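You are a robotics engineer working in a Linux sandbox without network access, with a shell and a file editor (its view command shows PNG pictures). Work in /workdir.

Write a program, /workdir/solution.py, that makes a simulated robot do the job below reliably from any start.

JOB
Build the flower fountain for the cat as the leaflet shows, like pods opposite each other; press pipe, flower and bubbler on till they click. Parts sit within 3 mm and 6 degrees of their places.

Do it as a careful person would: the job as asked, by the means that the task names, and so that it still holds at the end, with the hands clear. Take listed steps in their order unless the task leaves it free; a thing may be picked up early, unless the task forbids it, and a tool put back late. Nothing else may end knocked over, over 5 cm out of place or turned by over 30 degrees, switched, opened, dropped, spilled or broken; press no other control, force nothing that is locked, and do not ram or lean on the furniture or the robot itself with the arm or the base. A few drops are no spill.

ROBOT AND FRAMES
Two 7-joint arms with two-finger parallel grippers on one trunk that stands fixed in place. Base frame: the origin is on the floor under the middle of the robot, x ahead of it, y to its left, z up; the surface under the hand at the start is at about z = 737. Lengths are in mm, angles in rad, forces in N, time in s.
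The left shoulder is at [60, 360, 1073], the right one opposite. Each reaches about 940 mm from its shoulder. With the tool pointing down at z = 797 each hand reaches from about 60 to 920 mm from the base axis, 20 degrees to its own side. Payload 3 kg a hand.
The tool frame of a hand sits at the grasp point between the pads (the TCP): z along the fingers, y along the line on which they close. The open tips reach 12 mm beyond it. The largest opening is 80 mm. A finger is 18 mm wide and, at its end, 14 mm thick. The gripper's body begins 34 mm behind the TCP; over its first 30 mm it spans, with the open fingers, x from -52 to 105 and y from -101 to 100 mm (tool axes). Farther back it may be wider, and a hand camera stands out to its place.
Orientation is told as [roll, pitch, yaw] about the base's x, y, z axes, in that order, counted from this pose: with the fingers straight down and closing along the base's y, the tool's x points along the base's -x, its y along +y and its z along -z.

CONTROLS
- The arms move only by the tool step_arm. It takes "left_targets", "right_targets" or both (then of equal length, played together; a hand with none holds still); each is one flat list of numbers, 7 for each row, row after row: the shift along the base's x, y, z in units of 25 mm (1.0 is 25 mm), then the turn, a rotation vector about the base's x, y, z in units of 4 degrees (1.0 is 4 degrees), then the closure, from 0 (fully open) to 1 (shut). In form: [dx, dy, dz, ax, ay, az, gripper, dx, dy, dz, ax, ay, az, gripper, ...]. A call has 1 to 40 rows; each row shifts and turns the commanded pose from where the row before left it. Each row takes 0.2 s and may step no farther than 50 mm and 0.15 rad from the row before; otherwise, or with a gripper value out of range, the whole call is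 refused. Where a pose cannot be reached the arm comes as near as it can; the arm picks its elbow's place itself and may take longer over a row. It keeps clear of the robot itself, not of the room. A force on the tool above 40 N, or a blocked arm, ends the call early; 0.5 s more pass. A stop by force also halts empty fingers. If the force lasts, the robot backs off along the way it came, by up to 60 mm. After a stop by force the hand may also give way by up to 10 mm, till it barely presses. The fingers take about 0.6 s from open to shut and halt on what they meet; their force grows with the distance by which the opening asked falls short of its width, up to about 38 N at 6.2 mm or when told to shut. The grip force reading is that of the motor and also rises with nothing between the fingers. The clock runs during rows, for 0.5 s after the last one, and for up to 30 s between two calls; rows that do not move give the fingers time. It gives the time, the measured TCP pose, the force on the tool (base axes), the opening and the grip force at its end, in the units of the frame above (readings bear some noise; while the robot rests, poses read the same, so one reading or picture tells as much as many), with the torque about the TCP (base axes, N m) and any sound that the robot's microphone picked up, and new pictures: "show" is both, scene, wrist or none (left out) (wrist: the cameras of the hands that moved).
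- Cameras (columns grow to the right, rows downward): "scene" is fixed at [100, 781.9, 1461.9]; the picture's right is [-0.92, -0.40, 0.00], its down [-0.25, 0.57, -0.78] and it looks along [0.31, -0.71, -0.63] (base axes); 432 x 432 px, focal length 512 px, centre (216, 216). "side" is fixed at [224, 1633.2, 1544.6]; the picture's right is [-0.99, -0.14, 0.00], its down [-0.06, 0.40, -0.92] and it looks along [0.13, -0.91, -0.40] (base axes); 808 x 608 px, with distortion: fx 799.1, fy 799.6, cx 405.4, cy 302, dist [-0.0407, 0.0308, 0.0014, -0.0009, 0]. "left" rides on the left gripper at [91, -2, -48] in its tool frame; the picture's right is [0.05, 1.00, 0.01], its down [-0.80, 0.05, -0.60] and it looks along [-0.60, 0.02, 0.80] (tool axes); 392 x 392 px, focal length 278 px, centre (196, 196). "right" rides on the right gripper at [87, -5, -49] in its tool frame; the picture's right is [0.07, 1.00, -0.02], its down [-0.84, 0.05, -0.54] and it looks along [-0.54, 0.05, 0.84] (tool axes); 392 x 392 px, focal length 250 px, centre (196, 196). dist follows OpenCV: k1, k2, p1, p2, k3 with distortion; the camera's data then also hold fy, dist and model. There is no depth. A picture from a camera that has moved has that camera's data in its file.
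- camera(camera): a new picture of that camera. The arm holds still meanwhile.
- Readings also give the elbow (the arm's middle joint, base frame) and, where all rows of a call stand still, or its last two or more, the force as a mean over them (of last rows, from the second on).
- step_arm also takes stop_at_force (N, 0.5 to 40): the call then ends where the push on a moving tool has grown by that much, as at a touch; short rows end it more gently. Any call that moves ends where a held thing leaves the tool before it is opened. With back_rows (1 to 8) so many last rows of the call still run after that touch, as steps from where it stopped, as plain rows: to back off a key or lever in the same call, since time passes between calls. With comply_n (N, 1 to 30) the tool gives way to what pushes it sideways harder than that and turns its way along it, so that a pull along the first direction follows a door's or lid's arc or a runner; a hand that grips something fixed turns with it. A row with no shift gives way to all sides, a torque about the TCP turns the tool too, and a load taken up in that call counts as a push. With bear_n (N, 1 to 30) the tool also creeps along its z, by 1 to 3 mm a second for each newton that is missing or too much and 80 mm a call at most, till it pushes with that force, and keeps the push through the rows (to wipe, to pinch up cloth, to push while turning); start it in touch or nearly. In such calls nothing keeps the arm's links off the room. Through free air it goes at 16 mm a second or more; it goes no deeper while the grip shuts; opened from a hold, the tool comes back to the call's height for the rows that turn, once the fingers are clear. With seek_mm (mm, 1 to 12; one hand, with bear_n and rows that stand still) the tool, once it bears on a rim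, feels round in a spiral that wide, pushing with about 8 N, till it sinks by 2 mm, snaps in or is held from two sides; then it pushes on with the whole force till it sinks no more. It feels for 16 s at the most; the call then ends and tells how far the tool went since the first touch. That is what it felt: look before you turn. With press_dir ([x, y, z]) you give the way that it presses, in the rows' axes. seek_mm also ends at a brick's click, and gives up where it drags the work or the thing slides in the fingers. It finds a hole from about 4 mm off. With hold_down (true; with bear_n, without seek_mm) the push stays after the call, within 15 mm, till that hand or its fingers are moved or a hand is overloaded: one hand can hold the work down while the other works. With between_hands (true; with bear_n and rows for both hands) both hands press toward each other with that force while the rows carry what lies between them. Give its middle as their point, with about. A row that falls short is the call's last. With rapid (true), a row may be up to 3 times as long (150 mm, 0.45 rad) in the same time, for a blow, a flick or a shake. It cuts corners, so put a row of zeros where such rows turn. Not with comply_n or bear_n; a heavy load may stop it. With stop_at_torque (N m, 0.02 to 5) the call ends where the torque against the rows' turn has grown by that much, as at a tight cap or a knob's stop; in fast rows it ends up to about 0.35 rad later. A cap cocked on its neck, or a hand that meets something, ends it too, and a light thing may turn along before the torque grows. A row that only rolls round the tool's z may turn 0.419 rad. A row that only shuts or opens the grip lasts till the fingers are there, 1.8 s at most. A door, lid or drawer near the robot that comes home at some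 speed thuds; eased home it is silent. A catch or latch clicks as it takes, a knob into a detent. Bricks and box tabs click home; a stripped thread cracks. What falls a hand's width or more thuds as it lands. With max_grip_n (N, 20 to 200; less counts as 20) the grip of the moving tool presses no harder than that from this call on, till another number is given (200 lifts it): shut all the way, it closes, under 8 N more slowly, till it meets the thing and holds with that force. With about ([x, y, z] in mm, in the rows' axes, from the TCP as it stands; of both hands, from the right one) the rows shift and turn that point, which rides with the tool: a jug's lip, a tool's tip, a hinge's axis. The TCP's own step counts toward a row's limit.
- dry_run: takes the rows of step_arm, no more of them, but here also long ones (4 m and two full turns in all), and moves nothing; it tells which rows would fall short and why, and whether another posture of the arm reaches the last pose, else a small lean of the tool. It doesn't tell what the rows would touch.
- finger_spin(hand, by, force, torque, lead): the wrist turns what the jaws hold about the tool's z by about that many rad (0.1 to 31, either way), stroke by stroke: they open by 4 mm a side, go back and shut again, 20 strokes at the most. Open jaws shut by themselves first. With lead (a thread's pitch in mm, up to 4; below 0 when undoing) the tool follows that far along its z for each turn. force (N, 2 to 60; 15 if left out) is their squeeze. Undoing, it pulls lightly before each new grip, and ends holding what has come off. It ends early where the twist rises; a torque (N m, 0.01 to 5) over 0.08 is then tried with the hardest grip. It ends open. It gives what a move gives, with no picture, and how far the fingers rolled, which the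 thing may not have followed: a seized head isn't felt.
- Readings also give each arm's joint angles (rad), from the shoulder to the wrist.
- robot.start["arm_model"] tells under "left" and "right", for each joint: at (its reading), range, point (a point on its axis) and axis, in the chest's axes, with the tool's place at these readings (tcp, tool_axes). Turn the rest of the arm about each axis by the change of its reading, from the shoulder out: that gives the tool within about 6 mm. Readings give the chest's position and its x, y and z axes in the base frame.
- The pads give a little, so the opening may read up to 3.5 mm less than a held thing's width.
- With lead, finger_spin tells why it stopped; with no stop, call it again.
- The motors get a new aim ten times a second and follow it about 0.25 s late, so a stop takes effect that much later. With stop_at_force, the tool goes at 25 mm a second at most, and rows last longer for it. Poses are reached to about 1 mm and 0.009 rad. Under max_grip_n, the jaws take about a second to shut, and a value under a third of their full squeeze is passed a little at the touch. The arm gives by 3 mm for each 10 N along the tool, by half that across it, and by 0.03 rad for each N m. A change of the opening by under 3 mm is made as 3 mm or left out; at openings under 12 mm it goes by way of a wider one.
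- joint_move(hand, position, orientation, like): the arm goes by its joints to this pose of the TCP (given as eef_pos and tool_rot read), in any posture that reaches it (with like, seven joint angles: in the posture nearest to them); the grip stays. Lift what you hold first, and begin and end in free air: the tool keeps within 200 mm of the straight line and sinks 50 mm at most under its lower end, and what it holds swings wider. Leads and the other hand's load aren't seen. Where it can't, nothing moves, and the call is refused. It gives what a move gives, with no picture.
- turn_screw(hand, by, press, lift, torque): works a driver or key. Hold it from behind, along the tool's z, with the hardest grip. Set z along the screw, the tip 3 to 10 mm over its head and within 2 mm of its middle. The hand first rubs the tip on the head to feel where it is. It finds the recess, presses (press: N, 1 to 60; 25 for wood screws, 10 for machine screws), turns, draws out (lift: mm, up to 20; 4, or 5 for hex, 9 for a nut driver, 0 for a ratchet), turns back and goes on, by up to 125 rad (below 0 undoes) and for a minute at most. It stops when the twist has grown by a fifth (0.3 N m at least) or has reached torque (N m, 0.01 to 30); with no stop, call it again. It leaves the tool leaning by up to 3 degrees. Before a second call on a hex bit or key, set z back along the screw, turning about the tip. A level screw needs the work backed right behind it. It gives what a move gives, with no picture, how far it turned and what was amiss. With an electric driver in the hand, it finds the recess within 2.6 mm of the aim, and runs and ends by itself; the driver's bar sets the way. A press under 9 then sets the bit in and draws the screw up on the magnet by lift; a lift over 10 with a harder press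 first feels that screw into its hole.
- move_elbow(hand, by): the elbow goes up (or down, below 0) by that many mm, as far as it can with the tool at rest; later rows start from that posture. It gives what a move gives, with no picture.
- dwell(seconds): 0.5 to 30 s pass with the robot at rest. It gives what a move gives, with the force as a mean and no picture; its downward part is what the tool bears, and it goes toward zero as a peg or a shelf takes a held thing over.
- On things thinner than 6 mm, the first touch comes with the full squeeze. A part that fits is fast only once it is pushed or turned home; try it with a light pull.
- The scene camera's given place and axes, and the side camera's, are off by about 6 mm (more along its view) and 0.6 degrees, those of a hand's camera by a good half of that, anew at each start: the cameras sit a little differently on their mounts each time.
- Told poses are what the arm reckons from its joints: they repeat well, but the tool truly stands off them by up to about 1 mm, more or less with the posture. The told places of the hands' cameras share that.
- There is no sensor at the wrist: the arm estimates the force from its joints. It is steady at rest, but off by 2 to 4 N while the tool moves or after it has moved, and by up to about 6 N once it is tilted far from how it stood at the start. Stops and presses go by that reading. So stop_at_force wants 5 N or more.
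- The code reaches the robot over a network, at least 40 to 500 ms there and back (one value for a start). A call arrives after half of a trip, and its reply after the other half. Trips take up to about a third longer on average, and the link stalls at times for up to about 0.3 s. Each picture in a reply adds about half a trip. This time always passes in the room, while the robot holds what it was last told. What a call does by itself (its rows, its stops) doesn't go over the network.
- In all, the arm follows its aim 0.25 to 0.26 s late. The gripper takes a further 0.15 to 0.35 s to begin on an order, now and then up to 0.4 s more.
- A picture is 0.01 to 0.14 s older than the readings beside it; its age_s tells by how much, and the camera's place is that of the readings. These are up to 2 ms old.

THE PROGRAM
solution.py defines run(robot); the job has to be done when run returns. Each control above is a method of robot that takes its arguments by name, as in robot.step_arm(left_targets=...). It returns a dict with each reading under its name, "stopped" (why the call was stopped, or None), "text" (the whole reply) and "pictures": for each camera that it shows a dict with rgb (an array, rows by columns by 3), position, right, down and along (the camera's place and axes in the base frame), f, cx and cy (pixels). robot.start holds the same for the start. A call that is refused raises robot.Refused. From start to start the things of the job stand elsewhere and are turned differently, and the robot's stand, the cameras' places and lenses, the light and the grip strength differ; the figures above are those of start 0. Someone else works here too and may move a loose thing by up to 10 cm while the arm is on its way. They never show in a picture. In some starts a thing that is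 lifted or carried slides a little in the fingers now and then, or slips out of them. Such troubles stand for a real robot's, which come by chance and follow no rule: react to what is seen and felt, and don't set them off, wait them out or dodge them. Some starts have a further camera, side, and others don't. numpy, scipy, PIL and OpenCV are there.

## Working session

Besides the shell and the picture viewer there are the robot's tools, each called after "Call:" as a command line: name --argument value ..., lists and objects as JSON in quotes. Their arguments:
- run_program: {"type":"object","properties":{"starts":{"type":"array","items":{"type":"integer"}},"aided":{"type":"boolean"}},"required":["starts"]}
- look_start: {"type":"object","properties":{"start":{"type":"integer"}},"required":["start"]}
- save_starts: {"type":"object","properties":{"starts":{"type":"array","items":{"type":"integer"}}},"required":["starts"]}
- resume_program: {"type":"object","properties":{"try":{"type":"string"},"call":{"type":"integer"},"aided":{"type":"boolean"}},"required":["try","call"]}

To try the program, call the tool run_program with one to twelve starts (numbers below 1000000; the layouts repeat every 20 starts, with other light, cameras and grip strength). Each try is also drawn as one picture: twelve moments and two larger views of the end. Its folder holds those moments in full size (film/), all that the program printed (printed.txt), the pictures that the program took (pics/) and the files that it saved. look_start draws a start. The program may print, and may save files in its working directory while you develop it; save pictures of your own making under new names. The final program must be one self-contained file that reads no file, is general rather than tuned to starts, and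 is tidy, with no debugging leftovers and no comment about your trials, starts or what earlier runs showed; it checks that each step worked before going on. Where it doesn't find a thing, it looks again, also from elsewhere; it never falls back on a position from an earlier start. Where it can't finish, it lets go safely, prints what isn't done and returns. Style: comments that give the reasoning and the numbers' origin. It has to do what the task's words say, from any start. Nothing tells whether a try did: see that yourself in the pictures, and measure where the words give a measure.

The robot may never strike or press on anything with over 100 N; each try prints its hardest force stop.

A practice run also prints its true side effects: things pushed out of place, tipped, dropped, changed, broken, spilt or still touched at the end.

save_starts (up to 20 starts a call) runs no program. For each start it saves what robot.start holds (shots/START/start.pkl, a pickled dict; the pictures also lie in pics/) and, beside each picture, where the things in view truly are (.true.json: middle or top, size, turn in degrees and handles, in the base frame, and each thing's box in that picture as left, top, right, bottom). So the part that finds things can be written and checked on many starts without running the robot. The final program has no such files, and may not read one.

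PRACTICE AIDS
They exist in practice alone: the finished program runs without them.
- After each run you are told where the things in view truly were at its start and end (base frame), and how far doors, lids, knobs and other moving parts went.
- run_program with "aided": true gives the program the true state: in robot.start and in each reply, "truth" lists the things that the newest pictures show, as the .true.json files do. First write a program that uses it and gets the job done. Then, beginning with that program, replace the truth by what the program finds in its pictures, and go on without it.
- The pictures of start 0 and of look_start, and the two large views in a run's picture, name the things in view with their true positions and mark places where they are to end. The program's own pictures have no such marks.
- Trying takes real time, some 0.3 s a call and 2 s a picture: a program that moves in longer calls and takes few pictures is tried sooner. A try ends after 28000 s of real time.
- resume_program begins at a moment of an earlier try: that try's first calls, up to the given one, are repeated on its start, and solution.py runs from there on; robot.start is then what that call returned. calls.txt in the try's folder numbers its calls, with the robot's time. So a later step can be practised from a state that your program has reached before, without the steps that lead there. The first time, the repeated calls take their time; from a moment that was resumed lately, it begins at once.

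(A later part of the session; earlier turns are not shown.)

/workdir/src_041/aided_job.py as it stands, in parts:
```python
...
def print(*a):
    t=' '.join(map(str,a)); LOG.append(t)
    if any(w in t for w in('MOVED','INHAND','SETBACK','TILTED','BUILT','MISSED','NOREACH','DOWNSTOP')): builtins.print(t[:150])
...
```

Call:
run_program --starts '[1010,1011,1012,1013,1014,1015,1016,1017,1018,1019]'

```text
start 1010: the program ran to its end; ended at 977 s after 553 calls; force stops 0; side effects: none; picture: runs/043_start1010/film.png
truly, at the start (base frame, mm): fountain pump middle [534.0, 2.0, 771.0], turned 127.0 degrees; pump foam block middle [442.0, 522.0, 764.0], turned -112.0 degrees; pump foam block middle [464.0, 236.0, 764.0], turned 19.0 degrees; filter carrier middle [716.0, -101.0, 767.0], turned 177.0 degrees; charcoal pod middle [610.0, -311.0, 761.0], turned -75.0 degrees; resin pod middle [535.0, 240.0, 761.0], turned 57.0 degrees; charcoal pod middle [490.0, 387.0, 761.0], turned 109.0 degrees; resin pod middle [594.0, 503.0, 761.0], turned 78.0 degrees; drinking dish middle [668.0, 342.0, 765.0], turned -89.0 degrees; leaf collar middle [549.0, -121.0, 758.0], turned 179.0 degrees; riser pipe middle [669.0, -248.0, 806.0], turned -85.0 degrees; flower spout middle [496.0, 159.0, 761.0], turned -19.0 degrees; spout bubbler middle [444.0, -122.0, 761.0], turned -6.0 degrees; fountain basin middle [627.0, 112.0, 776.0], turned -76.0 degrees; fountain leaflet middle [928.0, 193.0, 883.0], turned -97.0 degrees
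truly, at the end (base frame, mm): fountain pump middle [627.0, 112.0, 777.0], turned 104.0 degrees; pump foam block middle [618.0, 147.0, 770.0], turned 102.0 degrees; pump foam block middle [636.0, 76.0, 770.0], turned -76.0 degrees; filter carrier middle [627.0, 112.0, 812.0], turned -165.0 degrees; charcoal pod middle [602.0, 71.0, 816.0], turned -75.0 degrees; resin pod middle [585.0, 136.0, 816.0], turned -138.0 degrees; charcoal pod middle [651.0, 154.0, 816.0], turned 93.0 degrees; resin pod middle [668.0, 88.0, 816.0], turned 32.0 degrees; drinking dish middle [628.0, 112.0, 837.0], turned -106.0 degrees; leaf collar middle [625.0, 111.0, 860.0], turned -148.0 degrees; riser pipe middle [627.0, 112.0, 834.0], turned -57.0 degrees; flower spout middle [627.0, 112.0, 883.0], turned -30.0 degrees; spout bubbler middle [627.0, 112.0, 897.0], turned 23.0 degrees
Looking again: the resin pod is not where it was.
The fountain is built.

start 1011: the program ran to its end; ended at 1174 s after 676 calls; force stops 1, the hardest at 40 N; side effects: none; picture: runs/043_start1011/film.png
truly, at the start (base frame, mm): fountain pump middle [438.0, -5.0, 757.0], turned -58.0 degrees; pump foam block middle [371.0, 140.0, 750.0], turned 171.0 degrees; pump foam block middle [450.0, 70.0, 750.0], turned 57.0 degrees; filter carrier middle [549.0, 294.0, 753.0], turned 12.0 degrees; charcoal pod middle [481.0, -258.0, 747.0], turned 129.0 degrees; resin pod middle [478.0, -183.0, 747.0], turned -20.0 degrees; charcoal pod middle [441.0, -409.0, 747.0], turned 10.0 degrees; resin pod middle [370.0, -16.0, 747.0], turned -88.0 degrees; drinking dish middle [643.0, -205.0, 751.0], turned -68.0 degrees; leaf collar middle [427.0, -119.0, 744.0], turned 18.0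 degrees; riser pipe middle [598.0, -374.0, 792.0], turned -87.0 degrees; flower spout middle [361.0, 297.0, 747.0], turned -163.0 degrees; spout bubbler middle [384.0, 406.0, 746.0], turned 180.0 degrees; fountain basin middle [632.0, 23.0, 762.0], turned -103.0 degrees
truly, at the end (base frame, mm): fountain pump middle [631.0, 22.0, 763.0], turned -103.0 degrees; pump foam block middle [624.0, -13.0, 756.0], turned 78.0 degrees; pump foam block middle [639.0, 59.0, 756.0], turned 78.0 degrees; filter carrier middle [631.0, 21.0, 798.0], turned -12.0 degrees; charcoal pod middle [671.0, 48.0, 802.0], turned 121.0 degrees; resin pod middle [657.0, -20.0, 802.0], turned -2.0 degrees; charcoal pod middle [591.0, -5.0, 802.0], turned 58.0 degrees; resin pod middle [605.0, 62.0, 802.0], turned -100.0 degrees; drinking dish middle [632.0, 22.0, 823.0], turned -42.0 degrees; leaf collar middle [634.0, 23.0, 846.0], turned 41.0 degrees; riser pipe middle [631.0, 22.0, 820.0], turned 154.0 degrees; flower spout middle [631.0, 22.0, 869.0], turned 168.0 degrees; spout bubbler middle [631.0, 22.0, 883.0], turned 137.0 degrees
Looking again: the pipe slipped out of the fingers.
Looking again: the charcoal pod is not where it was.
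The fountain is built.

start 1012: the program ran to its end; ended at 895 s after 581 calls; force stops 0; side effects: none; picture: runs/043_start1012/film.png
truly, at the start (base frame, mm): fountain pump middle [449.0, 454.0, 765.0], turned 174.0 degrees; pump foam block middle [359.0, 95.0, 758.0], turned -123.0 degrees; pump foam block middle [651.0, 278.0, 758.0], turned 137.0 degrees; filter carrier middle [662.0, -112.0, 761.0], turned 171.0 degrees; charcoal pod middle [357.0, 414.0, 755.0], turned -32.0 degrees; resin pod middle [374.0, 194.0, 755.0], turned -68.0 degrees; charcoal pod middle [508.0, -195.0, 755.0], turned -111.0 degrees; resin pod middle [410.0, 59.0, 755.0], turned -58.0 degrees; drinking dish middle [593.0, 411.0, 759.0], turned -80.0 degrees; leaf collar middle [493.0, -111.0, 753.0], turned -77.0 degrees; riser pipe middle [582.0, -242.0, 800.0], turned -86.0 degrees; flower spout middle [391.0, -234.0, 755.0], turned 108.0 degrees; spout bubbler middle [468.0, 651.0, 755.0], turned -171.0 degrees; fountain basin middle [557.0, 172.0, 770.0], turned -79.0 degrees
truly, at the end (base frame, mm): fountain pump middle [557.0, 172.0, 771.0], turned 103.0 degrees; pump foam block middle [549.0, 208.0, 764.0], turned -79.0 degrees; pump foam block middle [564.0, 136.0, 764.0], turned 101.0 degrees; filter carrier middle [557.0, 173.0, 806.0], turned 102.0 degrees; charcoal pod middle [517.0, 199.0, 810.0], turned 69.0 degrees; resin pod middle [530.0, 132.0, 810.0], turned -56.0 degrees; charcoal pod middle [597.0, 146.0, 810.0], turned -85.0 degrees; resin pod middle [584.0, 213.0, 810.0], turned -31.0 degrees; drinking dish middle [557.0, 172.0, 831.0], turned -108.0 degrees; leaf collar middle [557.0, 170.0, 855.0], turned -79.0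 degrees; riser pipe middle [557.0, 172.0, 828.0], turned -44.0 degrees; flower spout middle [557.0, 172.0, 878.0], turned 148.0 degrees; spout bubbler middle [557.0, 172.0, 891.0], turned 126.0 degrees; rinsing beaker middle [594.0, -956.0, 780.0], turned -86.0 degrees
Looking again: the leaf collar slipped out of the fingers.
The fountain is built.

start 1013: the program ran to its end; ended at 874 s after 518 calls; force stops 0; side effects: none; picture: runs/043_start1013/film.png
truly, at the start (base frame, mm): fountain pump middle [407.0, 149.0, 755.0], turned 5.0 degrees; pump foam block middle [421.0, 294.0, 748.0], turned -97.0 degrees; pump foam block middle [347.0, 492.0, 748.0], turned -71.0 degrees; filter carrier middle [688.0, -71.0, 751.0], turned 95.0 degrees; charcoal pod middle [383.0, 433.0, 745.0], turned -96.0 degrees; resin pod middle [439.0, 15.0, 745.0], turned 1.0 degrees; charcoal pod middle [550.0, -81.0, 745.0], turned 139.0 degrees; resin pod middle [540.0, -300.0, 745.0], turned -46.0 degrees; drinking dish middle [602.0, 366.0, 749.0], turned -66.0 degrees; leaf collar middle [710.0, -293.0, 743.0], turned 156.0 degrees; riser pipe middle [680.0, -222.0, 790.0], turned -77.0 degrees; flower spout middle [463.0, -60.0, 745.0], turned -132.0 degrees; spout bubbler middle [447.0, 107.0, 745.0], turned 34.0 degrees; fountain basin middle [603.0, 114.0, 760.0], turned -63.0 degrees; fountain leaflet middle [886.0, 324.0, 867.0], turned -72.0 degrees
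truly, at the end (base frame, mm): fountain pump middle [603.0, 114.0, 761.0], turned -64.0 degrees; pump foam block middle [620.0, 82.0, 754.0], turned -63.0 degrees; pump foam block middle [588.0, 147.0, 754.0], turned -63.0 degrees; filter carrier middle [603.0, 114.0, 796.0], turned 117.0 degrees; charcoal pod middle [589.0, 68.0, 800.0], turned -144.0 degrees; resin pod middle [649.0, 100.0, 800.0], turned -17.0 degrees; charcoal pod middle [618.0, 161.0, 800.0], turned 166.0 degrees; resin pod middle [558.0, 129.0, 800.0], turned -4.0 degrees; drinking dish middle [603.0, 114.0, 821.0], turned -94.0 degrees; leaf collar middle [602.0, 113.0, 845.0], turned -172.0 degrees; riser pipe middle [603.0, 114.0, 818.0], turned -51.0 degrees; flower spout middle [603.0, 114.0, 867.0], turned -108.0 degrees; spout bubbler middle [603.0, 114.0, 881.0], turned 45.0 degrees
The fountain is built.

start 1014: the program ran to its end; ended at 797 s after 523 calls; force stops 0; side effects: none; picture: runs/043_start1014/film.png
truly, at the start (base frame, mm): fountain pump middle [603.0, -204.0, 767.0], turned -18.0 degrees; pump foam block middle [484.0, -99.0, 760.0], turned -74.0 degrees; pump foam block middle [543.0, 55.0, 760.0], turned 83.0 degrees; filter carrier middle [708.0, 125.0, 763.0], turned -62.0 degrees; charcoal pod middle [534.0, -48.0, 757.0], turned -175.0 degrees; resin pod middle [470.0, -318.0, 757.0], turned 175.0 degrees; charcoal pod middle [778.0, 329.0, 757.0], turned 85.0 degrees; resin pod middle [529.0, 316.0, 757.0], turned -67.0 degrees; drinking dish middle [725.0, -343.0, 761.0], turned -11.0 degrees; leaf collar middle [612.0, 352.0, 754.0], turned -101.0 degrees; riser pipe middle [616.0, -463.0, 802.0], turned -114.0 degrees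; flower spout middle [527.0, -402.0, 757.0], turned -114.0 degrees; spout bubbler middle [442.0, -159.0, 756.0], turned -173.0 degrees; fountain basin middle [683.0, -84.0, 772.0], turned -108.0 degrees
truly, at the end (base frame, mm): fountain pump middle [683.0, -84.0, 773.0], turned 72.0 degrees; pump foam block middle [672.0, -119.0, 766.0], turned -108.0 degrees; pump foam block middle [695.0, -49.0, 766.0], turned 72.0 degrees; filter carrier middle [683.0, -84.0, 808.0], turned 163.0 degrees; charcoal pod middle [705.0, -127.0, 812.0], turned 167.0 degrees; resin pod middle [726.0, -61.0, 812.0], turned -172.0 degrees; charcoal pod middle [661.0, -42.0, 812.0], turned 52.0 degrees; resin pod middle [641.0, -108.0, 812.0], turned -100.0 degrees; drinking dish middle [684.0, -85.0, 833.0], turned 13.0 degrees; leaf collar middle [681.0, -86.0, 856.0], turned -144.0 degrees; riser pipe middle [683.0, -84.0, 830.0], turned -88.0 degrees; flower spout middle [683.0, -84.0, 879.0], turned -62.0 degrees; spout bubbler middle [683.0, -84.0, 893.0], turned -175.0 degrees
The fountain is built.

start 1015: the program ran to its end; ended at 916 s after 505 calls; force stops 0; side effects: none; picture: runs/043_start1015/film.png
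truly, at the start (base frame, mm): fountain pump middle [503.0, -166.0, 770.0], turned -164.0 degrees; pump foam block middle [519.0, 406.0, 763.0], turned 84.0 degrees; pump foam block middle [769.0, -258.0, 763.0], turned 40.0 degrees; filter carrier middle [709.0, 354.0, 766.0], turned -175.0 degrees; charcoal pod middle [528.0, 290.0, 760.0], turned -63.0 degrees; resin pod middle [469.0, 31.0, 760.0], turned 5.0 degrees; charcoal pod middle [524.0, 117.0, 760.0], turned 85.0 degrees; resin pod middle [545.0, 207.0, 760.0], turned 43.0 degrees; drinking dish middle [678.0, -133.0, 764.0], turned -14.0 degrees; leaf collar middle [477.0, -245.0, 757.0], turned -167.0 degrees; riser pipe middle [685.0, -289.0, 805.0], turned -87.0 degrees; flower spout middle [465.0, 296.0, 760.0], turned -8.0 degrees; spout bubbler middle [508.0, -337.0, 760.0], turned -68.0 degrees; fountain basin middle [735.0, 88.0, 775.0], turned -76.0 degrees; fountain leaflet middle [995.0, 26.0, 882.0], turned -86.0 degrees
truly, at the end (base frame, mm): fountain pump middle [735.0, 88.0, 776.0], turned -76.0 degrees; pump foam block middle [744.0, 52.0, 769.0], turned 103.0 degrees; pump foam block middle [726.0, 125.0, 769.0], turned -77.0 degrees; filter carrier middle [735.0, 88.0, 811.0], turned 104.0 degrees; charcoal pod middle [776.0, 63.0, 815.0], turned -79.0 degrees; resin pod middle [710.0, 47.0, 815.0], turned 19.0 degrees; charcoal pod middle [694.0, 112.0, 815.0], turned 84.0 degrees; resin pod middle [760.0, 129.0, 815.0], turned 42.0 degrees; drinking dish middle [735.0, 88.0, 836.0], turned -1.0 degrees; leaf collar middle [733.0, 87.0, 859.0], turned -148.0 degrees; riser pipe middle [735.0, 88.0, 833.0], turned -58.0 degrees; flower spout middle [735.0, 88.0, 882.0],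 turned -31.0 degrees; spout bubbler middle [735.0, 88.0, 896.0], turned -115.0 degrees
The fountain is built.

start 1016: the program ran to its end; ended at 931 s after 545 calls; force stops 0; side effects: none; picture: runs/043_start1016/film.png
truly, at the start (base frame, mm): fountain pump middle [743.0, 327.0, 765.0], turned -92.0 degrees; pump foam block middle [762.0, -14.0, 758.0], turned 123.0 degrees; pump foam block middle [574.0, 239.0, 758.0], turned 1.0 degrees; filter carrier middle [675.0, -294.0, 761.0], turned 173.0 degrees; charcoal pod middle [494.0, -70.0, 755.0], turned 52.0 degrees; resin pod middle [430.0, -114.0, 755.0], turned -69.0 degrees; charcoal pod middle [432.0, -469.0, 755.0], turned -149.0 degrees; resin pod middle [582.0, 79.0, 755.0], turned -136.0 degrees; drinking dish middle [757.0, 161.0, 759.0], turned -25.0 degrees; leaf collar middle [440.0, -277.0, 753.0], turned -111.0 degrees; riser pipe middle [580.0, -428.0, 800.0], turned -98.0 degrees; flower spout middle [678.0, -523.0, 755.0], turned -18.0 degrees; spout bubbler middle [638.0, 345.0, 755.0], turned 162.0 degrees; fountain basin middle [634.0, -101.0, 770.0], turned -52.0 degrees; fountain leaflet middle [939.0, -32.0, 877.0], turned -99.0 degrees
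truly, at the end (base frame, mm): fountain pump middle [634.0, -101.0, 771.0], turned -52.0 degrees; pump foam block middle [611.0, -72.0, 764.0], turned 128.0 degrees; pump foam block middle [656.0, -129.0, 764.0], turned -52.0 degrees; filter carrier middle [635.0, -101.0, 806.0], turned -142.0 degrees; charcoal pod middle [629.0, -148.0, 810.0], turned -30.0 degrees; resin pod middle [682.0, -107.0, 810.0], turned -90.0 degrees; charcoal pod middle [640.0, -53.0, 810.0], turned -96.0 degrees; resin pod middle [586.0, -95.0, 810.0], turned -112.0 degrees; drinking dish middle [636.0, -101.0, 831.0], turned -52.0 degrees; leaf collar middle [635.0, -103.0, 855.0], turned -89.0 degrees; riser pipe middle [635.0, -101.0, 828.0], turned -59.0 degrees; flower spout middle [635.0, -101.0, 877.0], turned 38.0 degrees; spout bubbler middle [635.0, -101.0, 891.0], turned 126.0 degrees
Looking again: the charcoal pod is not where it was.
The fountain is built.

start 1017: the program ran to its end; ended at 868 s after 570 calls; force stops 0; side effects: none; picture: runs/043_start1017/film.png
truly, at the start (base frame, mm): fountain pump middle [439.0, 29.0, 756.0], turned -58.0 degrees; pump foam block middle [434.0, -39.0, 749.0], turned -48.0 degrees; pump foam block middle [428.0, 353.0, 749.0], turned 56.0 degrees; filter carrier middle [664.0, -185.0, 752.0], turned 9.0 degrees; charcoal pod middle [484.0, -209.0, 746.0], turned -78.0 degrees; resin pod middle [322.0, 418.0, 746.0], turned -4.0 degrees; charcoal pod middle [352.0, 257.0, 746.0], turned -103.0 degrees; resin pod middle [505.0, -398.0, 746.0], turned -106.0 degrees; drinking dish middle [713.0, 342.0, 750.0], turned -107.0 degrees; leaf collar middle [506.0, 311.0, 743.0], turned 25.0 degrees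; riser pipe middle [642.0, -353.0, 791.0], turned -94.0 degrees; flower spout middle [422.0, -347.0, 746.0], turned 24.0 degrees; spout bubbler middle [451.0, 159.0, 746.0], turned -166.0 degrees; fountain basin middle [629.0, 24.0, 761.0], turned -40.0 degrees; fountain leaflet middle [901.0, -6.0, 868.0], turned -82.0 degrees
truly, at the end (base frame, mm): fountain pump middle [629.0, 24.0, 762.0], turned -40.0 degrees; pump foam block middle [657.0, 0.0, 755.0], turned -40.0 degrees; pump foam block middle [601.0, 48.0, 755.0], turned -40.0 degrees; filter carrier middle [629.0, 24.0, 797.0], turned 50.0 degrees; charcoal pod middle [625.0, 71.0, 801.0], turned -58.0 degrees; resin pod middle [676.0, 28.0, 801.0], turned -24.0 degrees; charcoal pod middle [633.0, -25.0, 801.0], turned -129.0 degrees; resin pod middle [582.0, 20.0, 801.0], turned -55.0 degrees; drinking dish middle [629.0, 24.0, 822.0], turned -130.0 degrees; leaf collar middle [631.0, 24.0, 845.0], turned -5.0 degrees; riser pipe middle [629.0, 24.0, 819.0], turned -61.0 degrees; flower spout middle [629.0, 24.0, 868.0], turned 50.0 degrees; spout bubbler middle [629.0, 24.0, 882.0], turned 168.0 degrees
Looking again: the resin pod slipped out of the fingers.
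The fountain is built.

start 1018: the program ran to its end; ended at 819 s after 556 calls; force stops 0; side effects: none; picture: runs/043_start1018/film.png
truly, at the start (base frame, mm): fountain pump middle [526.0, -270.0, 754.0], turned -109.0 degrees; pump foam block middle [598.0, 242.0, 747.0], turned 154.0 degrees; pump foam block middle [570.0, 158.0, 747.0], turned -76.0 degrees; filter carrier middle [641.0, -353.0, 750.0], turned -68.0 degrees; charcoal pod middle [807.0, -427.0, 744.0], turned -93.0 degrees; resin pod middle [512.0, -29.0, 744.0], turned 14.0 degrees; charcoal pod middle [434.0, -413.0, 744.0], turned 135.0 degrees; resin pod middle [520.0, -465.0, 744.0], turned -91.0 degrees; drinking dish middle [791.0, 224.0, 748.0], turned 98.0 degrees; leaf collar middle [471.0, -117.0, 741.0], turned 40.0 degrees; riser pipe middle [586.0, -467.0, 789.0], turned -102.0 degrees; flower spout middle [605.0, 34.0, 744.0], turned -12.0 degrees; spout bubbler middle [517.0, 160.0, 744.0], turned -4.0 degrees; fountain basin middle [667.0, -142.0, 759.0], turned -132.0 degrees
truly, at the end (base frame, mm): fountain pump middle [667.0, -142.0, 760.0], turned -132.0 degrees; pump foam block middle [691.0, -115.0, 753.0], turned 48.0 degrees; pump foam block middle [642.0, -170.0, 753.0], turned -131.0 degrees; filter carrier middle [667.0, -142.0, 795.0], turned -42.0 degrees; charcoal pod middle [664.0, -95.0, 799.0], turned -59.0 degrees; resin pod middle [716.0, -140.0, 799.0], turned -144.0 degrees; charcoal pod middle [671.0, -190.0, 799.0], turned 138.0 degrees; resin pod middle [620.0, -145.0, 799.0], turned -58.0 degrees; drinking dish middle [667.0, -142.0, 820.0], turned 63.0 degrees; leaf collar middle [669.0, -141.0, 843.0],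 turned 12.0 degrees; riser pipe middle [667.0, -142.0, 817.0], turned -69.0 degrees; flower spout middle [667.0, -142.0, 866.0], turned 3.0 degrees; spout bubbler middle [667.0, -142.0, 880.0], turned -32.0 degrees
Looking again: the resin pod is not where it was.
The fountain is built.

start 1019: the program ran to its end; ended at 862 s after 559 calls; force stops 0; side effects: none; picture: runs/043_start1019/film.png
truly, at the start (base frame, mm): fountain pump middle [512.0, -78.0, 769.0], turned 11.0 degrees; pump foam block middle [470.0, 278.0, 762.0], turned -110.0 degrees; pump foam block middle [472.0, 511.0, 762.0], turned 163.0 degrees; filter carrier middle [742.0, -169.0, 765.0], turned 53.0 degrees; charcoal pod middle [444.0, -43.0, 759.0], turned -35.0 degrees; resin pod middle [450.0, 17.0, 759.0], turned -2.0 degrees; charcoal pod middle [551.0, -293.0, 759.0], turned 10.0 degrees; resin pod middle [546.0, -214.0, 759.0], turned 4.0 degrees; drinking dish middle [697.0, 326.0, 763.0], turned -110.0 degrees; leaf collar middle [409.0, 467.0, 757.0], turned 50.0 degrees; riser pipe middle [650.0, -299.0, 804.0], turned -84.0 degrees; flower spout middle [410.0, 364.0, 759.0], turned -102.0 degrees; spout bubbler middle [441.0, 117.0, 759.0], turned 161.0 degrees; fountain basin middle [644.0, 31.0, 774.0], turned -29.0 degrees
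truly, at the end (base frame, mm): fountain pump middle [645.0, 31.0, 775.0], turned -29.0 degrees; pump foam block middle [611.0, 50.0, 768.0], turned 151.0 degrees; pump foam block middle [677.0, 14.0, 768.0], turned 151.0 degrees; filter carrier middle [645.0, 31.0, 810.0], turned 61.0 degrees; charcoal pod middle [599.0, 18.0, 814.0], turned -63.0 degrees; resin pod middle [658.0, -14.0, 814.0], turned -31.0 degrees; charcoal pod middle [691.0, 44.0, 814.0], turned 26.0 degrees; resin pod middle [632.0, 78.0, 814.0], turned 21.0 degrees; drinking dish middle [645.0, 31.0, 835.0], turned -134.0 degrees; leaf collar middle [647.0, 32.0, 859.0], turned 7.0 degrees; riser pipe middle [645.0, 31.0, 832.0], turned -52.0 degrees; flower spout middle [645.0, 31.0, 882.0], turned -119.0 degrees; spout bubbler middle [645.0, 31.0, 895.0], turned 162.0 degrees
Looking again: the resin pod is not where it was.
The fountain is built.
```

```bash
cd /workdir && cat > chk.py <<'EOF'
import numpy as np
# start: (start pump z, basin x,y,yaw), then end: pump, foam, foam, carrier, ch, re, ch, re, dish, collar, pipe, flower, bubbler
D = {
1000:"763 536 -100 -52|536 -100 769 -53|513 -71 762 129|558 -129 762 -52|536 -100 804 -143|543 -52 808 0|584 -106 808 0|529 -147 808 0|488 -93 808 0|537 -100 829 52|539 -101 852 -19|536 -100 826 0|536 -100 875 38|536 -100 889 0",
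1001:"762 531 22 -128|531 22 768 52|508 -7 762 -128|553 51 762 52|531 22 803 52|536 -26 807 0|484 16 807 0|525 69 807 0|579 27 807 0|532 22 828 172|533 24 852 54|531 22 826 0|531 22 875 -128|531 22 889 0",
1002:"767 584 -110 -90|583 -111 773 -90|583 -74 766 89|583 -147 766 90|583 -111 808 -90|549 -78 812 0|617 -76 812 0|618 -145 812 0|549 -144 812 0|583 -112 833 -60|582 -110 857 125|583 -111 830 0|583 -111 880 -135|583 -111 893 0",
1003:"763 644 -84 -118|644 -84 770 -118|661 -51 763 -118|627 -116 763 62|645 -83 804 -118|690 -69 808 0|631 -36 808 0|599 -96 808 0|659 -129 808 0|645 -83 829 -89|644 -85 853 -117|644 -83 827 0|644 -83 876 -28|644 -83 890 0",
1004:"751 604 -118 -81|604 -119 757 -81|610 -154 750 99|599 -82 750 99|604 -119 792 8|633 -81 796 0|643 -147 796 0|576 -158 796 0|565 -91 796 0|605 -119 817 -82|606 -117 841 62|604 -119 814 0|604 -119 863 -37|604 -119 877 0",
1005:"756 749 -72 -133|749 -73 762 46|724 -99 755 47|775 -45 755 47|748 -73 797 46|797 -71 801 0|749 -121 801 0|700 -73 801 0|748 -25 801 0|749 -72 822 -179|748 -71 846 119|749 -73 819 0|749 -73 868 1|749 -73 882 0",
1006:"754 564 200 -43|564 200 760 136|591 176 753 136|538 226 753 -43|564 200 795 137|563 248 799 0|515 198 799 0|565 152 799 0|611 201 799 0|565 200 820 77|565 197 843 -80|564 200 817 0|564 200 866 91|564 200 880 0",
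1007:"767 643 -66 -124|643 -67 773 -124|622 -97 766 -124|664 -35 766 57|643 -66 808 57|653 -113 812 0|690 -56 812 0|634 -19 812 0|596 -75 812 0|643 -67 833 -63|643 -69 856 -87|643 -67 830 0|643 -67 879 12|643 -67 893 0",
1008:"762 726 69 -40|726 69 768 140|754 45 761 140|698 94 761 -41|726 69 803 139|722 116 807 0|774 72 807 0|730 22 807 0|678 64 807 0|727 68 828 -131|728 69 851 31|726 69 825 0|726 69 874 -86|726 69 888 0",
1009:"763 688 -94 -67|688 -93 769 -67|703 -128 763 -66|672 -60 763 113|688 -93 804 113|732 -110 808 0|705 -49 808 0|643 -75 808 0|670 -138 808 0|688 -93 829 98|689 -95 853 -66|688 -93 827 0|688 -93 876 -157|688 -93 890 0",
1010:"771 627 112 -76|627 112 777 104|618 147 770 102|636 76 770 -76|627 112 812 -165|602 71 816 0|585 136 816 0|651 154 816 0|668 88 816 0|628 112 837 -106|625 111 860 -148|627 112 834 0|627 112 883 -30|627 112 897 0",
1011:"757 632 23 -103|631 22 763 -103|624 -13 756 78|639 59 756 78|631 21 798 -12|671 48 802 0|657 -20 802 0|591 -5 802 0|605 62 802 0|632 22 823 -42|634 23 846 41|631 22 820 0|631 22 869 168|631 22 883 0",
1012:"765 557 172 -79|557 172 771 103|549 208 764 -79|564 136 764 101|557 173 806 102|517 199 810 0|530 132 810 0|597 146 810 0|584 213 810 0|557 172 831 -108|557 170 855 -79|557 172 828 0|557 172 878 148|557 172 891 0",
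1013:"755 603 114 -63|603 114 761 -64|620 82 754 -63|588 147 754 -63|603 114 796 117|589 68 800 0|649 100 800 0|618 161 800 0|558 129 800 0|603 114 821 -94|602 113 845 -172|603 114 818 0|603 114 867 -108|603 114 881 0",
1014:"767 683 -84 -108|683 -84 773 72|672 -119 766 -108|695 -49 766 72|683 -84 808 163|705 -127 812 0|726 -61 812 0|661 -42 812 0|641 -108 812 0|684 -85 833 13|681 -86 856 -144|683 -84 830 0|683 -84 879 -62|683 -84 893 0",
1015:"770 735 88 -76|735 88 776 -76|744 52 769 103|726 125 769 -77|735 88 811 104|776 63 815 0|710 47 815 0|694 112 815 0|760 129 815 0|735 88 836 -1|733 87 859 -148|735 88 833 0|735 88 882 -31|735 88 896 0",
1016:"765 634 -101 -52|634 -101 771 -52|611 -72 764 128|656 -129 764 -52|635 -101 806 -142|629 -148 810 0|682 -107 810 0|640 -53 810 0|586 -95 810 0|636 -101 831 -52|635 -103 855 -89|635 -101 828 0|635 -101 877 38|635 -101 891 0",
1017:"756 629 24 -40|629 24 762 -40|657 0 755 -40|601 48 755 -40|629 24 797 50|625 71 801 0|676 28 801 0|633 -25 801 0|582 20 801 0|629 24 822 -130|631 24 845 -5|629 24 819 0|629 24 868 50|629 24 882 0",
1018:"754 667 -142 -132|667 -142 760 -132|691 -115 753 48|642 -170 753 -131|667 -142 795 -42|664 -95 799 0|716 -140 799 0|671 -190 799 0|620 -145 799 0|667 -142 820 63|669 -141 843 12|667 -142 817 0|667 -142 866 3|667 -142 880 0",
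1019:"769 644 31 -29|645 31 775 -29|611 50 768 151|677 14 768 151|645 31 810 61|599 18 814 0|658 -14 814 0|691 44 814 0|632 78 814 0|645 31 835 -134|647 32 859 7|645 31 832 0|645 31 882 -119|645 31 895 0"}
names="pump foam foam carrier ch re ch re dish collar pipe flower bubbler".split()
Z=[27,20,20,62,66,66,66,66,87,110.5,84.3,133.3,147.3]
per=dict(pump=180,foam=180,carrier=90,dish=15,collar=36,flower=45)
w=lambda a,p:(a+p/2)%p-p/2
h=lambda d:np.array([np.cos(np.radians(d)),np.sin(np.radians(d))])
for s,t in D.items():
    r=np.array([[float(v) for v in x.split()] for x in t.split("|")]); tb=r[0,0]-21; yaw=r[0,3]; c=r[0,1:3]; r=r[1:]
    e=[];a=[]
    for n,z,p in zip(names,Z,r):
        if n=="foam": places=[c+36.8*h(yaw+k) for k in (0,180)]
        elif n in("ch","re"): places=[r[3,:2]+48*h(r[3,3]+45+k) for k in range(0,360,90)]
        elif n=="collar": places=[r[10,:2]+2.2*h(p[3])]   # the middle of a five-leaf box lies off its axis
        else: places=[c]
        e.append(min(np.hypot(np.linalg.norm(p[:2]-q),p[2]-tb-z) for q in places))
        a.append(abs(w(p[3]-yaw,per[n])) if n in per else 0)
    opp=[round(np.linalg.norm(r[i,:2]-r[i+2,:2])) for i in (4,5)]
    print(s,"worst %.1f mm (%s), %.0f deg (%s); like pods apart"%(max(e),names[np.argmax(e)],max(a),names[np.argmax(a)]),opp)
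EOF
python chk.py; ls runs/043_start1011/film; ls runs/043_start1011/pics | wc -l; cmp solution.py runs/043_start1011/solution.py && echo same; grep -v -E "step_arm$|dry_run$|camera$" runs/043_start1011/calls.txt | head -30
```

```text
1000 worst 1.1 mm (collar), 3 deg (collar); like pods apart [96, 97]
1001 worst 1.2 mm (foam), 2 deg (collar); like pods apart [96, 96]
1002 worst 2.2 mm (dish), 1 deg (foam); like pods apart [96, 96]
1003 worst 1.4 mm (carrier), 1 deg (dish); like pods apart [95, 97]
1004 worst 1.4 mm (dish), 1 deg (carrier); like pods apart [96, 96]
1005 worst 1.5 mm (ch), 1 deg (pump); like pods apart [97, 96]
1006 worst 1.3 mm (foam), 1 deg (pump); like pods apart [96, 96]
1007 worst 1.0 mm (flower), 1 deg (foam); like pods apart [96, 96]
1008 worst 1.7 mm (re), 1 deg (foam); like pods apart [94, 96]
1009 worst 1.9 mm (foam), 1 deg (foam); like pods apart [96, 96]
1010 worst 1.2 mm (ch), 2 deg (foam); like pods apart [96, 96]
1011 worst 2.2 mm (carrier), 1 deg (foam); like pods apart [96, 97]
1012 worst 1.1 mm (re), 2 deg (pump); like pods apart [96, 97]
1013 worst 1.7 mm (foam), 1 deg (pump); like pods apart [97, 96]
1014 worst 1.5 mm (re), 1 deg (carrier); like pods apart [96, 97]
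1015 worst 1.3 mm (foam), 1 deg (foam); like pods apart [96, 96]
1016 worst 2.0 mm (dish), 1 deg (collar); like pods apart [96, 97]
1017 worst 1.2 mm (ch), 1 deg (collar); like pods apart [96, 94]
1018 worst 1.5 mm (ch), 1 deg (foam); like pods apart [95, 96]
1019 worst 1.4 mm (foam), 0 deg (pump); like pods apart [96, 96]
00_0s.png
01_36s.png
02_78s.png
03_132s.png
04_189s.png
05_264s.png
06_329s.png
07_500s.png
08_726s.png
09_905s.png
10_1057s.png
11_1174s.png
288
same
44 52.4 s move_elbow
48 56.0 s move_elbow
52 61.3 s move_elbow
59 79.8 s move_elbow
74 101.0 s move_elbow
78 106.0 s move_elbow
85 133.2 s move_elbow
94 149.9 s move_elbow
187 297.0 s move_elbow
438 803.1 s move_elbow
447 821.8 s move_elbow
479 870.9 s move_elbow
522 941.1 s move_elbow
539 970.0 s move_elbow
```

View /workdir/runs/043_start1011/film.png

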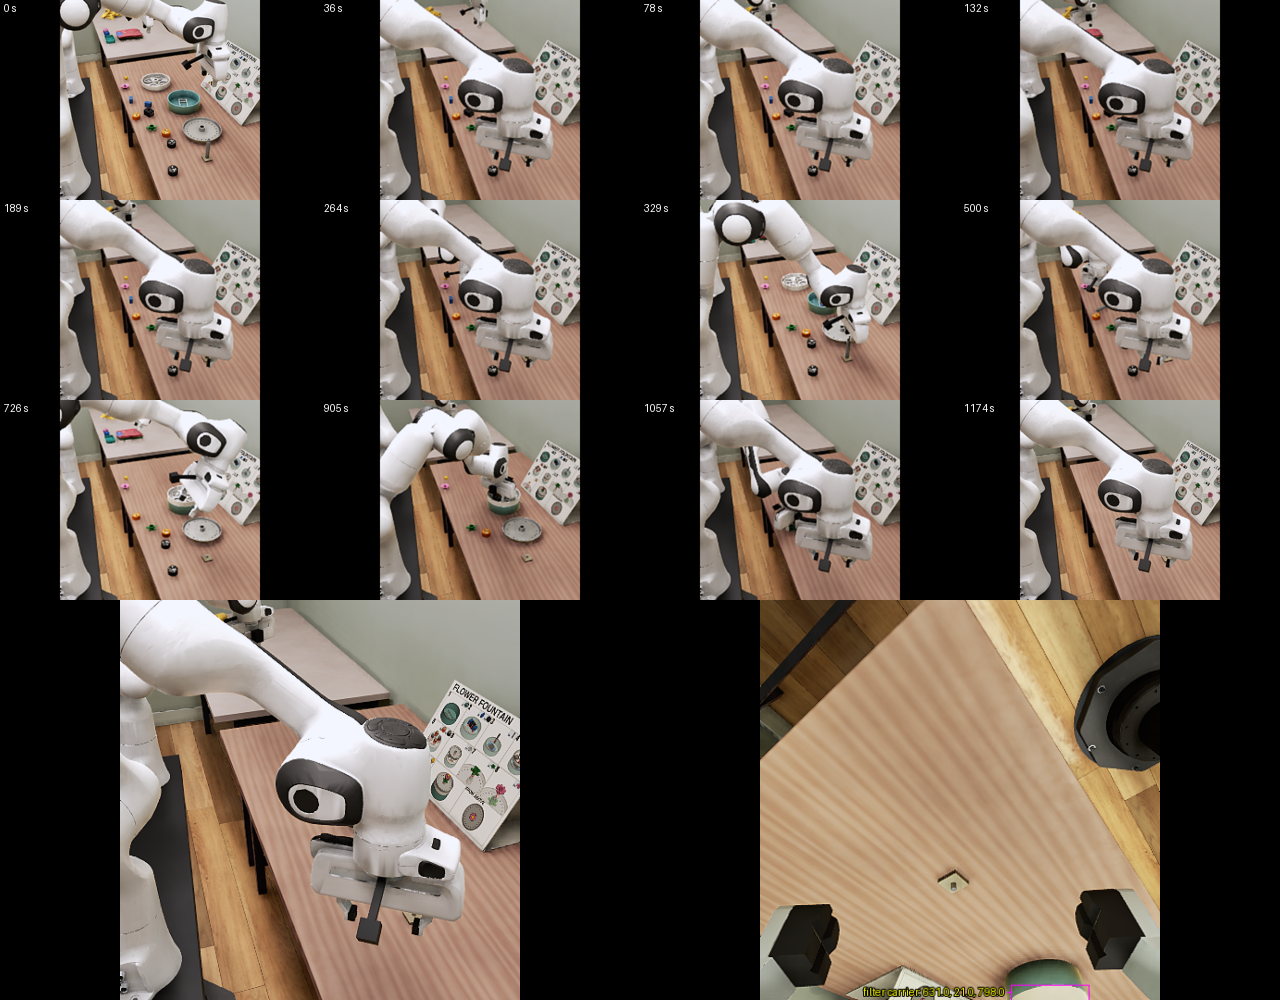

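```bash
cd /workdir && cp solution.py solution_042.py && python build.py dev && cat lg.sh && cat build.py
```

```text
#!/bin/bash
# lg.sh RUN t0 t1
awk -v a=$2 -v b=$3 '$1>=a && $1<=b' runs/$1/log.txt | grep -v -E "^ *[0-9.]+      [a-z]|sight_f| shot |STOCK|DRY" | grep -v -E "\{\} .*\[.stops so far[^,]*, the hardest at [0-9]* N.\]$" | uniq | sed -E "s/ +/ /g; s/'stop_at_force': 7/feel/; s/F \[[^]]*\]//; s/the commanded pose.*//" | cut -c1-170
"""python build.py [dev [extra.py]] -> solution.py"""
import sys,glob
s=''.join(open(f).read() for f in sorted(glob.glob('src/[0-9]0_*.py')))
if len(sys.argv)>1: s+=open('src/dev.py').read().replace('#EXTRA',open(sys.argv[2]).read() if len(sys.argv)>2 else '')
open('solution.py','w').write(s)
```

Call:
run_program --starts '[1011]' --aided true

```text
start 1011: the program ran to its end; ended at 839 s after 528 calls; force stops 0; side effects: none; picture: runs/044_start1011/film.png
truly, at the start (base frame, mm): fountain pump middle [438.0, -5.0, 757.0], turned -58.0 degrees; pump foam block middle [371.0, 140.0, 750.0], turned 171.0 degrees; pump foam block middle [450.0, 70.0, 750.0], turned 57.0 degrees; filter carrier middle [549.0, 294.0, 753.0], turned 12.0 degrees; charcoal pod middle [481.0, -258.0, 747.0], turned 129.0 degrees; resin pod middle [478.0, -183.0, 747.0], turned -20.0 degrees; charcoal pod middle [441.0, -409.0, 747.0], turned 10.0 degrees; resin pod middle [370.0, -16.0, 747.0], turned -88.0 degrees; drinking dish middle [643.0, -205.0, 751.0], turned -68.0 degrees; leaf collar middle [427.0, -119.0, 744.0], turned 18.0 degrees; riser pipe middle [598.0, -374.0, 792.0], turned -87.0 degrees; flower spout middle [361.0, 297.0, 747.0], turned -163.0 degrees; spout bubbler middle [384.0, 406.0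, 746.0], turned 180.0 degrees; fountain basin middle [632.0, 23.0, 762.0], turned -103.0 degrees
truly, at the end (base frame, mm): fountain pump middle [632.0, 22.0, 763.0], turned -102.0 degrees; pump foam block middle [624.0, -13.0, 756.0], turned 77.0 degrees; pump foam block middle [640.0, 58.0, 756.0], turned 77.0 degrees; filter carrier middle [633.0, 21.0, 798.0], turned -13.0 degrees; charcoal pod middle [673.0, 46.0, 802.0], turned 146.0 degrees; resin pod middle [657.0, -20.0, 802.0], turned -2.0 degrees; charcoal pod middle [592.0, -4.0, 802.0], turned 57.0 degrees; resin pod middle [607.0, 61.0, 802.0], turned -101.0 degrees; drinking dish middle [633.0, 21.0, 823.0], turned -58.0 degrees; leaf collar middle [635.0, 23.0, 846.0], turned 42.0 degrees; riser pipe middle [632.0, 22.0, 820.0], turned -55.0 degrees; flower spout middle [633.0, 22.0, 869.0], turned 168.0 degrees; spout bubbler middle [633.0, 22.0, 883.0], turned 137.0 degrees
839 The fountain is built.
```

```bash
cd /workdir && cat > solution.py <<'EOF'
def run(robot):
    print("\n".join(l[:200] for l in robot.start["text"].splitlines() if any(k in l for k in ("stop","heard","time_s","eef_pos","tool_rot","contact_force","width"))))
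EOF
awk '$1>=195 && $1<=420 {printf "%s:%s:%s ", $1,$2,substr($4,1,1)}' runs/043_start1011/calls.txt; echo; ls runs/043_start1011/pics | grep png | tr '\n' ' '
```

```text
195:307.0:d 196:312.8:s 197:313.0:d 198:318.8:s 199:318.9:c 200:320.0:d 201:323.4:s 202:323.5:c 203:323.8:d 204:325.8:s 205:325.9:c 206:326.8:s 207:327.6:s 208:328.4:s 209:329.4:s 210:333.2:s 211:334.6:s 212:335.9:s 213:336.1:d 214:337.6:s 215:337.8:d 216:341.4:s 217:341.6:d 218:345.6:s 219:345.8:d 220:347.4:s 221:347.5:c 222:347.7:d 223:351.1:s 224:351.2:c 225:351.4:d 226:354.0:s 227:354.1:c 228:354.3:d 229:356.7:s 230:356.9:c 231:357.0:d 232:359.5:s 233:359.6:c 234:359.8:d 235:361.4:s 236:361.5:c 237:361.7:d 238:365.1:s 239:365.2:c 240:365.4:d 241:368.1:s 242:368.2:c 243:368.4:d 244:370.8:s 245:370.9:c 246:371.1:d 247:373.5:s 248:373.6:c 249:402.1:d 250:405.3:s 251:405.5:d 252:410.2:s 253:410.3:c 254:410.5:d 255:414.1:s 256:414.2:c 257:414.5:d 258:418.1:s 259:418.2:c 260:448.4:d 261:450.4:s 262:450.5:c 263:450.7:d 264:452.9:s 265:453.0:c 266:453.9:s 267:456.6:s 268:458.2:s 269:459.4:s 270:460.4:s 271:469.4:d 272:473.8:s 273:478.4:s 274:479.7:s 275:481.1:s 276:481.2:d 277:487.0:s 278:487.2:d 279:492.2:s 280:492.3:c 281:492.6:d 282:496.2:s 283:496.3:c 284:496.6:d 285:500.2:s 286:500.3:c 287:530.4:d 288:532.5:s 289:532.6:c 290:532.8:d 291:535.5:s 292:535.6:c 293:537.0:s 294:539.4:s 295:540.7:s 296:541.9:s 297:542.7:s 298:561.3:d 299:568.5:s 300:572.9:s 301:574.0:s 302:575.6:s 303:575.8:d 304:579.0:s 305:579.1:c 306:579.4:d 307:583.0:s 308:583.1:c 309:583.4:d 310:587.0:s 311:587.1:c 312:617.2:d 313:619.9:s 314:620.0:c 315:620.9:d 316:623.5:s 317:623.6:c 318:623.9:d 319:625.9:s 320:626.0:c 321:629.9:s 322:631.4:s 323:632.6:s 324:632.8:d 325:636.4:s 326:636.5:c 327:637.5:s 328:639.1:s 329:639.9:s 330:642.5:s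 331:643.9:s 332:645.3:s 333:646.7:s 334:648.0:s 335:649.4:s 336:649.6:d 337:653.9:s 338:654.0:c 339:654.8:d 340:657.8:s 341:657.9:c 342:658.4:d 343:660.2:s 344:660.3:c 345:661.3:s 346:664.1:s 347:665.7:s 348:666.9:s 349:667.1:d 350:672.1:s 351:672.2:c 352:673.2:s 353:674.4:s 354:675.2:s 355:676.1:s 356:676.9:s 357:677.7:s 358:685.3:s 359:686.8:s 360:688.9:s 361:689.1:d 362:691.7:s 363:691.8:c 364:692.0:d 365:696.5:s 366:696.6:c 367:696.8:d 368:699.8:s 369:700.0:c 370:703.0:d 371:708.2:s 372:708.4:d 373:714.0:s 374:714.2:c 375:715.2:d 376:718.2:s 377:718.3:c 378:718.6:d 379:722.0:s 380:722.1:d 381:725.6:s 382:725.7:d 383:727.3:s 384:727.4:c 385:727.6:d 386:730.6:s 387:730.7:c 388:730.9:d 389:733.1:s 390:733.2:c 391:733.5:d 392:736.3:s 393:736.4:c 394:736.6:d 395:738.2:s 396:738.3:c 397:738.5:d 398:741.5:s 399:741.6:c 400:741.8:d 401:744.0:s 402:744.1:c 403:744.5:d 404:747.3:s 405:747.4:c 406:751.7:d 407:754.9:s 408:755.1:d 409:759.1:s 410:759.2:c 411:760.0:d 412:763.2:s 413:763.3:c 414:763.5:d 415:766.3:s 416:766.4:c 417:767.3:s 418:768.1:s 419:770.6:s 420:772.5:s 
000_left.png 000_right.png 000_scene.png 000_side.png 010_left.png 014_left.png 017_left.png 021_left.png 024_right.png 028_right.png 031_right.png 035_right.png 041_left.png 045_left.png 048_left.png 053_left.png 057_left.png 063_left.png 066_left.png 075_right.png 078_right.png 082_right.png 085_right.png 090_right.png 095_right.png 098_right.png 107_left.png 110_left.png 115_left.png 122_left.png 131_left.png 135_left.png 138_left.png 144_right.png 148_right.png 151_right.png 162_right.png 175_right.png 179_right.png 182_right.png 188_left.png 191_left.png 195_left.png 206_left.png 220_left.png 223_left.png 226_left.png 232_right.png 235_right.png 238_right.png 256_left.png 259_left.png 262_left.png 265_left.png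 268_left.png 271_right.png 274_right.png 278_right.png 281_right.png 284_right.png 290_right.png 293_right.png 296_right.png 300_right.png 303_right.png 319_left.png 322_left.png 326_left.png 330_left.png 333_left.png 347_left.png 350_left.png 353_left.png 357_left.png 360_left.png 363_left.png 369_left.png 382_left.png 385_left.png 388_left.png 395_left.png 408_left.png 411_left.png 414_left.png 419_right.png 422_right.png 430_left.png 433_left.png 436_left.png 439_left.png 442_right.png 445_right.png 448_right.png 451_right.png 456_left.png 459_left.png 463_left.png 471_left.png 479_left.png 482_left.png 486_left.png 492_right.png 496_right.png 499_right.png 506_right.png 518_right.png 522_right.png 525_right.png 529_right.png 532_right.png 535_right.png 545_right.png 555_right.png 558_right.png 561_right.png 566_left.png 569_left.png 573_left.png 582_left.png 591_left.png 594_left.png 597_left.png 602_right.png 605_right.png 608_right.png 617_right.png 628_right.png 631_right.png 634_right.png 639_left.png 642_left.png 645_left.png 652_left.png 663_left.png 666_left.png 669_left.png 672_left.png 675_left.png 678_left.png 685_left.png 700_left.png 703_left.png 706_left.png 716_left.png 
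```

Call:
resume_program --try "043_start1011" --call 330

```text
start 1011: the program ran to its end; ended at 643 s after 0 calls; force stops 0; side effects: cf riser is still touched; picture: runs/045_start1011/film.png
truly, at the start (base frame, mm): fountain pump middle [438.0, -5.0, 757.0], turned -58.0 degrees; pump foam block middle [371.0, 140.0, 750.0], turned 171.0 degrees; pump foam block middle [450.0, 70.0, 750.0], turned 57.0 degrees; filter carrier middle [549.0, 294.0, 753.0], turned 12.0 degrees; charcoal pod middle [481.0, -258.0, 747.0], turned 129.0 degrees; resin pod middle [478.0, -183.0, 747.0], turned -20.0 degrees; charcoal pod middle [441.0, -409.0, 747.0], turned 10.0 degrees; resin pod middle [370.0, -16.0, 747.0], turned -88.0 degrees; drinking dish middle [643.0, -205.0, 751.0], turned -68.0 degrees; leaf collar middle [427.0, -119.0, 744.0], turned 18.0 degrees; riser pipe middle [598.0, -374.0, 792.0], turned -87.0 degrees; flower spout middle [361.0, 297.0, 747.0], turned -163.0 degrees; spout bubbler middle [384.0, 406.0, 746.0], turned 180.0 degrees; fountain basin middle [632.0, 23.0, 762.0], turned -103.0 degrees
truly, at the end (base frame, mm): fountain pump middle [632.0, 22.0, 763.0], turned -103.0 degrees; pump foam block middle [624.0, -13.0, 756.0], turned 78.0 degrees; pump foam block middle [639.0, 59.0, 756.0], turned 78.0 degrees; filter carrier middle [549.0, 294.0, 753.0], turned 12.0 degrees; charcoal pod middle [455.0, -256.0, 747.0], turned 89.0 degrees; resin pod middle [478.0, -183.0, 747.0], turned -20.0 degrees; charcoal pod middle [441.0, -409.0, 747.0], turned 10.0 degrees; resin pod middle [370.0, -16.0, 747.0], turned -88.0 degrees; drinking dish middle [643.0, -205.0, 751.0], turned -68.0 degrees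; leaf collar middle [427.0, -119.0, 744.0], turned 18.0 degrees; riser pipe middle [632.0, 22.0, 821.0], turned 154.0 degrees; flower spout middle [361.0, 297.0, 747.0], turned -163.0 degrees; spout bubbler middle [384.0, 406.0, 746.0], turned 180.0 degrees; fountain basin middle [632.0, 23.0, 762.0], turned -103.0 degrees; fountain leaflet middle [915.0, 0.0, 868.0], turned -85.0 degrees
time_s: 642.5
left_eef_pos: [632.9, 22.1, 848.7]
left_tool_rot: [0.0, 0.002, -0.477]
left_contact_force: [0.6, -0.2, 1.2]
left_width: 16.1
right_eef_pos: [431.2, -613.7, 1005.7]
right_tool_rot: [-0.002, -0.002, 1.001]
right_contact_force: [0.3, 0.6, -0.4]
right_width: 28.5
stopped in row 10 (left hand): the force on the tool changed by as much as was asked; the commanded pose now lies on the row's line, as far along as the tool got
```

Call:
resume_program --try "043_start1011" --call 335

```text
start 1011: the program ran to its end; ended at 649 s after 0 calls; force stops 0; side effects: none; picture: runs/046_start1011/film.png
truly, at the start (base frame, mm): fountain pump middle [438.0, -5.0, 757.0], turned -58.0 degrees; pump foam block middle [371.0, 140.0, 750.0], turned 171.0 degrees; pump foam block middle [450.0, 70.0, 750.0], turned 57.0 degrees; filter carrier middle [549.0, 294.0, 753.0], turned 12.0 degrees; charcoal pod middle [481.0, -258.0, 747.0], turned 129.0 degrees; resin pod middle [478.0, -183.0, 747.0], turned -20.0 degrees; charcoal pod middle [441.0, -409.0, 747.0], turned 10.0 degrees; resin pod middle [370.0, -16.0, 747.0], turned -88.0 degrees; drinking dish middle [643.0, -205.0, 751.0], turned -68.0 degrees; leaf collar middle [427.0, -119.0, 744.0], turned 18.0 degrees; riser pipe middle [598.0, -374.0, 792.0], turned -87.0 degrees; flower spout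 middle [361.0, 297.0, 747.0], turned -163.0 degrees; spout bubbler middle [384.0, 406.0, 746.0], turned 180.0 degrees; fountain basin middle [632.0, 23.0, 762.0], turned -103.0 degrees
truly, at the end (base frame, mm): fountain pump middle [631.0, 22.0, 763.0], turned -103.0 degrees; pump foam block middle [624.0, -13.0, 756.0], turned 78.0 degrees; pump foam block middle [639.0, 59.0, 756.0], turned 78.0 degrees; filter carrier middle [549.0, 294.0, 753.0], turned 12.0 degrees; charcoal pod middle [455.0, -256.0, 747.0], turned 89.0 degrees; resin pod middle [478.0, -183.0, 747.0], turned -20.0 degrees; charcoal pod middle [441.0, -409.0, 747.0], turned 10.0 degrees; resin pod middle [370.0, -16.0, 747.0], turned -88.0 degrees; drinking dish middle [643.0, -205.0, 751.0], turned -68.0 degrees; leaf collar middle [427.0, -119.0, 744.0], turned 18.0 degrees; riser pipe middle [631.0, 22.0, 820.0], turned 154.0 degrees; flower spout middle [361.0, 297.0, 747.0], turned -163.0 degrees; spout bubbler middle [384.0, 406.0, 746.0], turned 180.0 degrees; fountain basin middle [632.0, 23.0, 762.0], turned -103.0 degrees; fountain leaflet middle [915.0, 0.0, 868.0], turned -85.0 degrees
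time_s: 649.4
left_eef_pos: [631.9, 22.4, 904.4]
left_tool_rot: [0.0, 0.0, -0.477]
left_contact_force: [-0.4, -2.2, -1.0]
left_width: 23.0
right_eef_pos: [431.3, -613.7, 1005.7]
right_tool_rot: [-0.002, -0.002, 1.001]
right_contact_force: [0.2, 0.7, -0.5]
right_width: 28.5
```

```bash
cd /workdir && grep -h "stops so far" runs/*/log.txt | head -3 | cut -c1-300; grep -n "stops\|text" src/dev.py | head
```

```text
 494.2    right {'max_grip_n': 20} [642.2, -109.4, 776.3] F [0.8, 0.6, 1.2] w 13.6 ['stops so far: 1, the hardest at 48 N', 'stopped in row 1 (right hand): the force on the tool passed its limit at 48 N (the readings are from after the stop); th']
 495.5    right {} [641.6, -109.7, 801.7] F [0.5, -0.3, -0.1] w 13.2 ['stops so far: 1, the hardest at 48 N']
 497.1    right {} [641.0, -109.4, 846.6] F [1.5, 0.3, 1.0] w 13.2 ['stops so far: 1, the hardest at 48 N']
24:        if 'fall short' in r['text']: log('  DRY',r['text'][:200])
26:        ex=[l[:120] for l in r['text'].split('\n') if l and not l.startswith(('left','right','chest','time_s'))]
```

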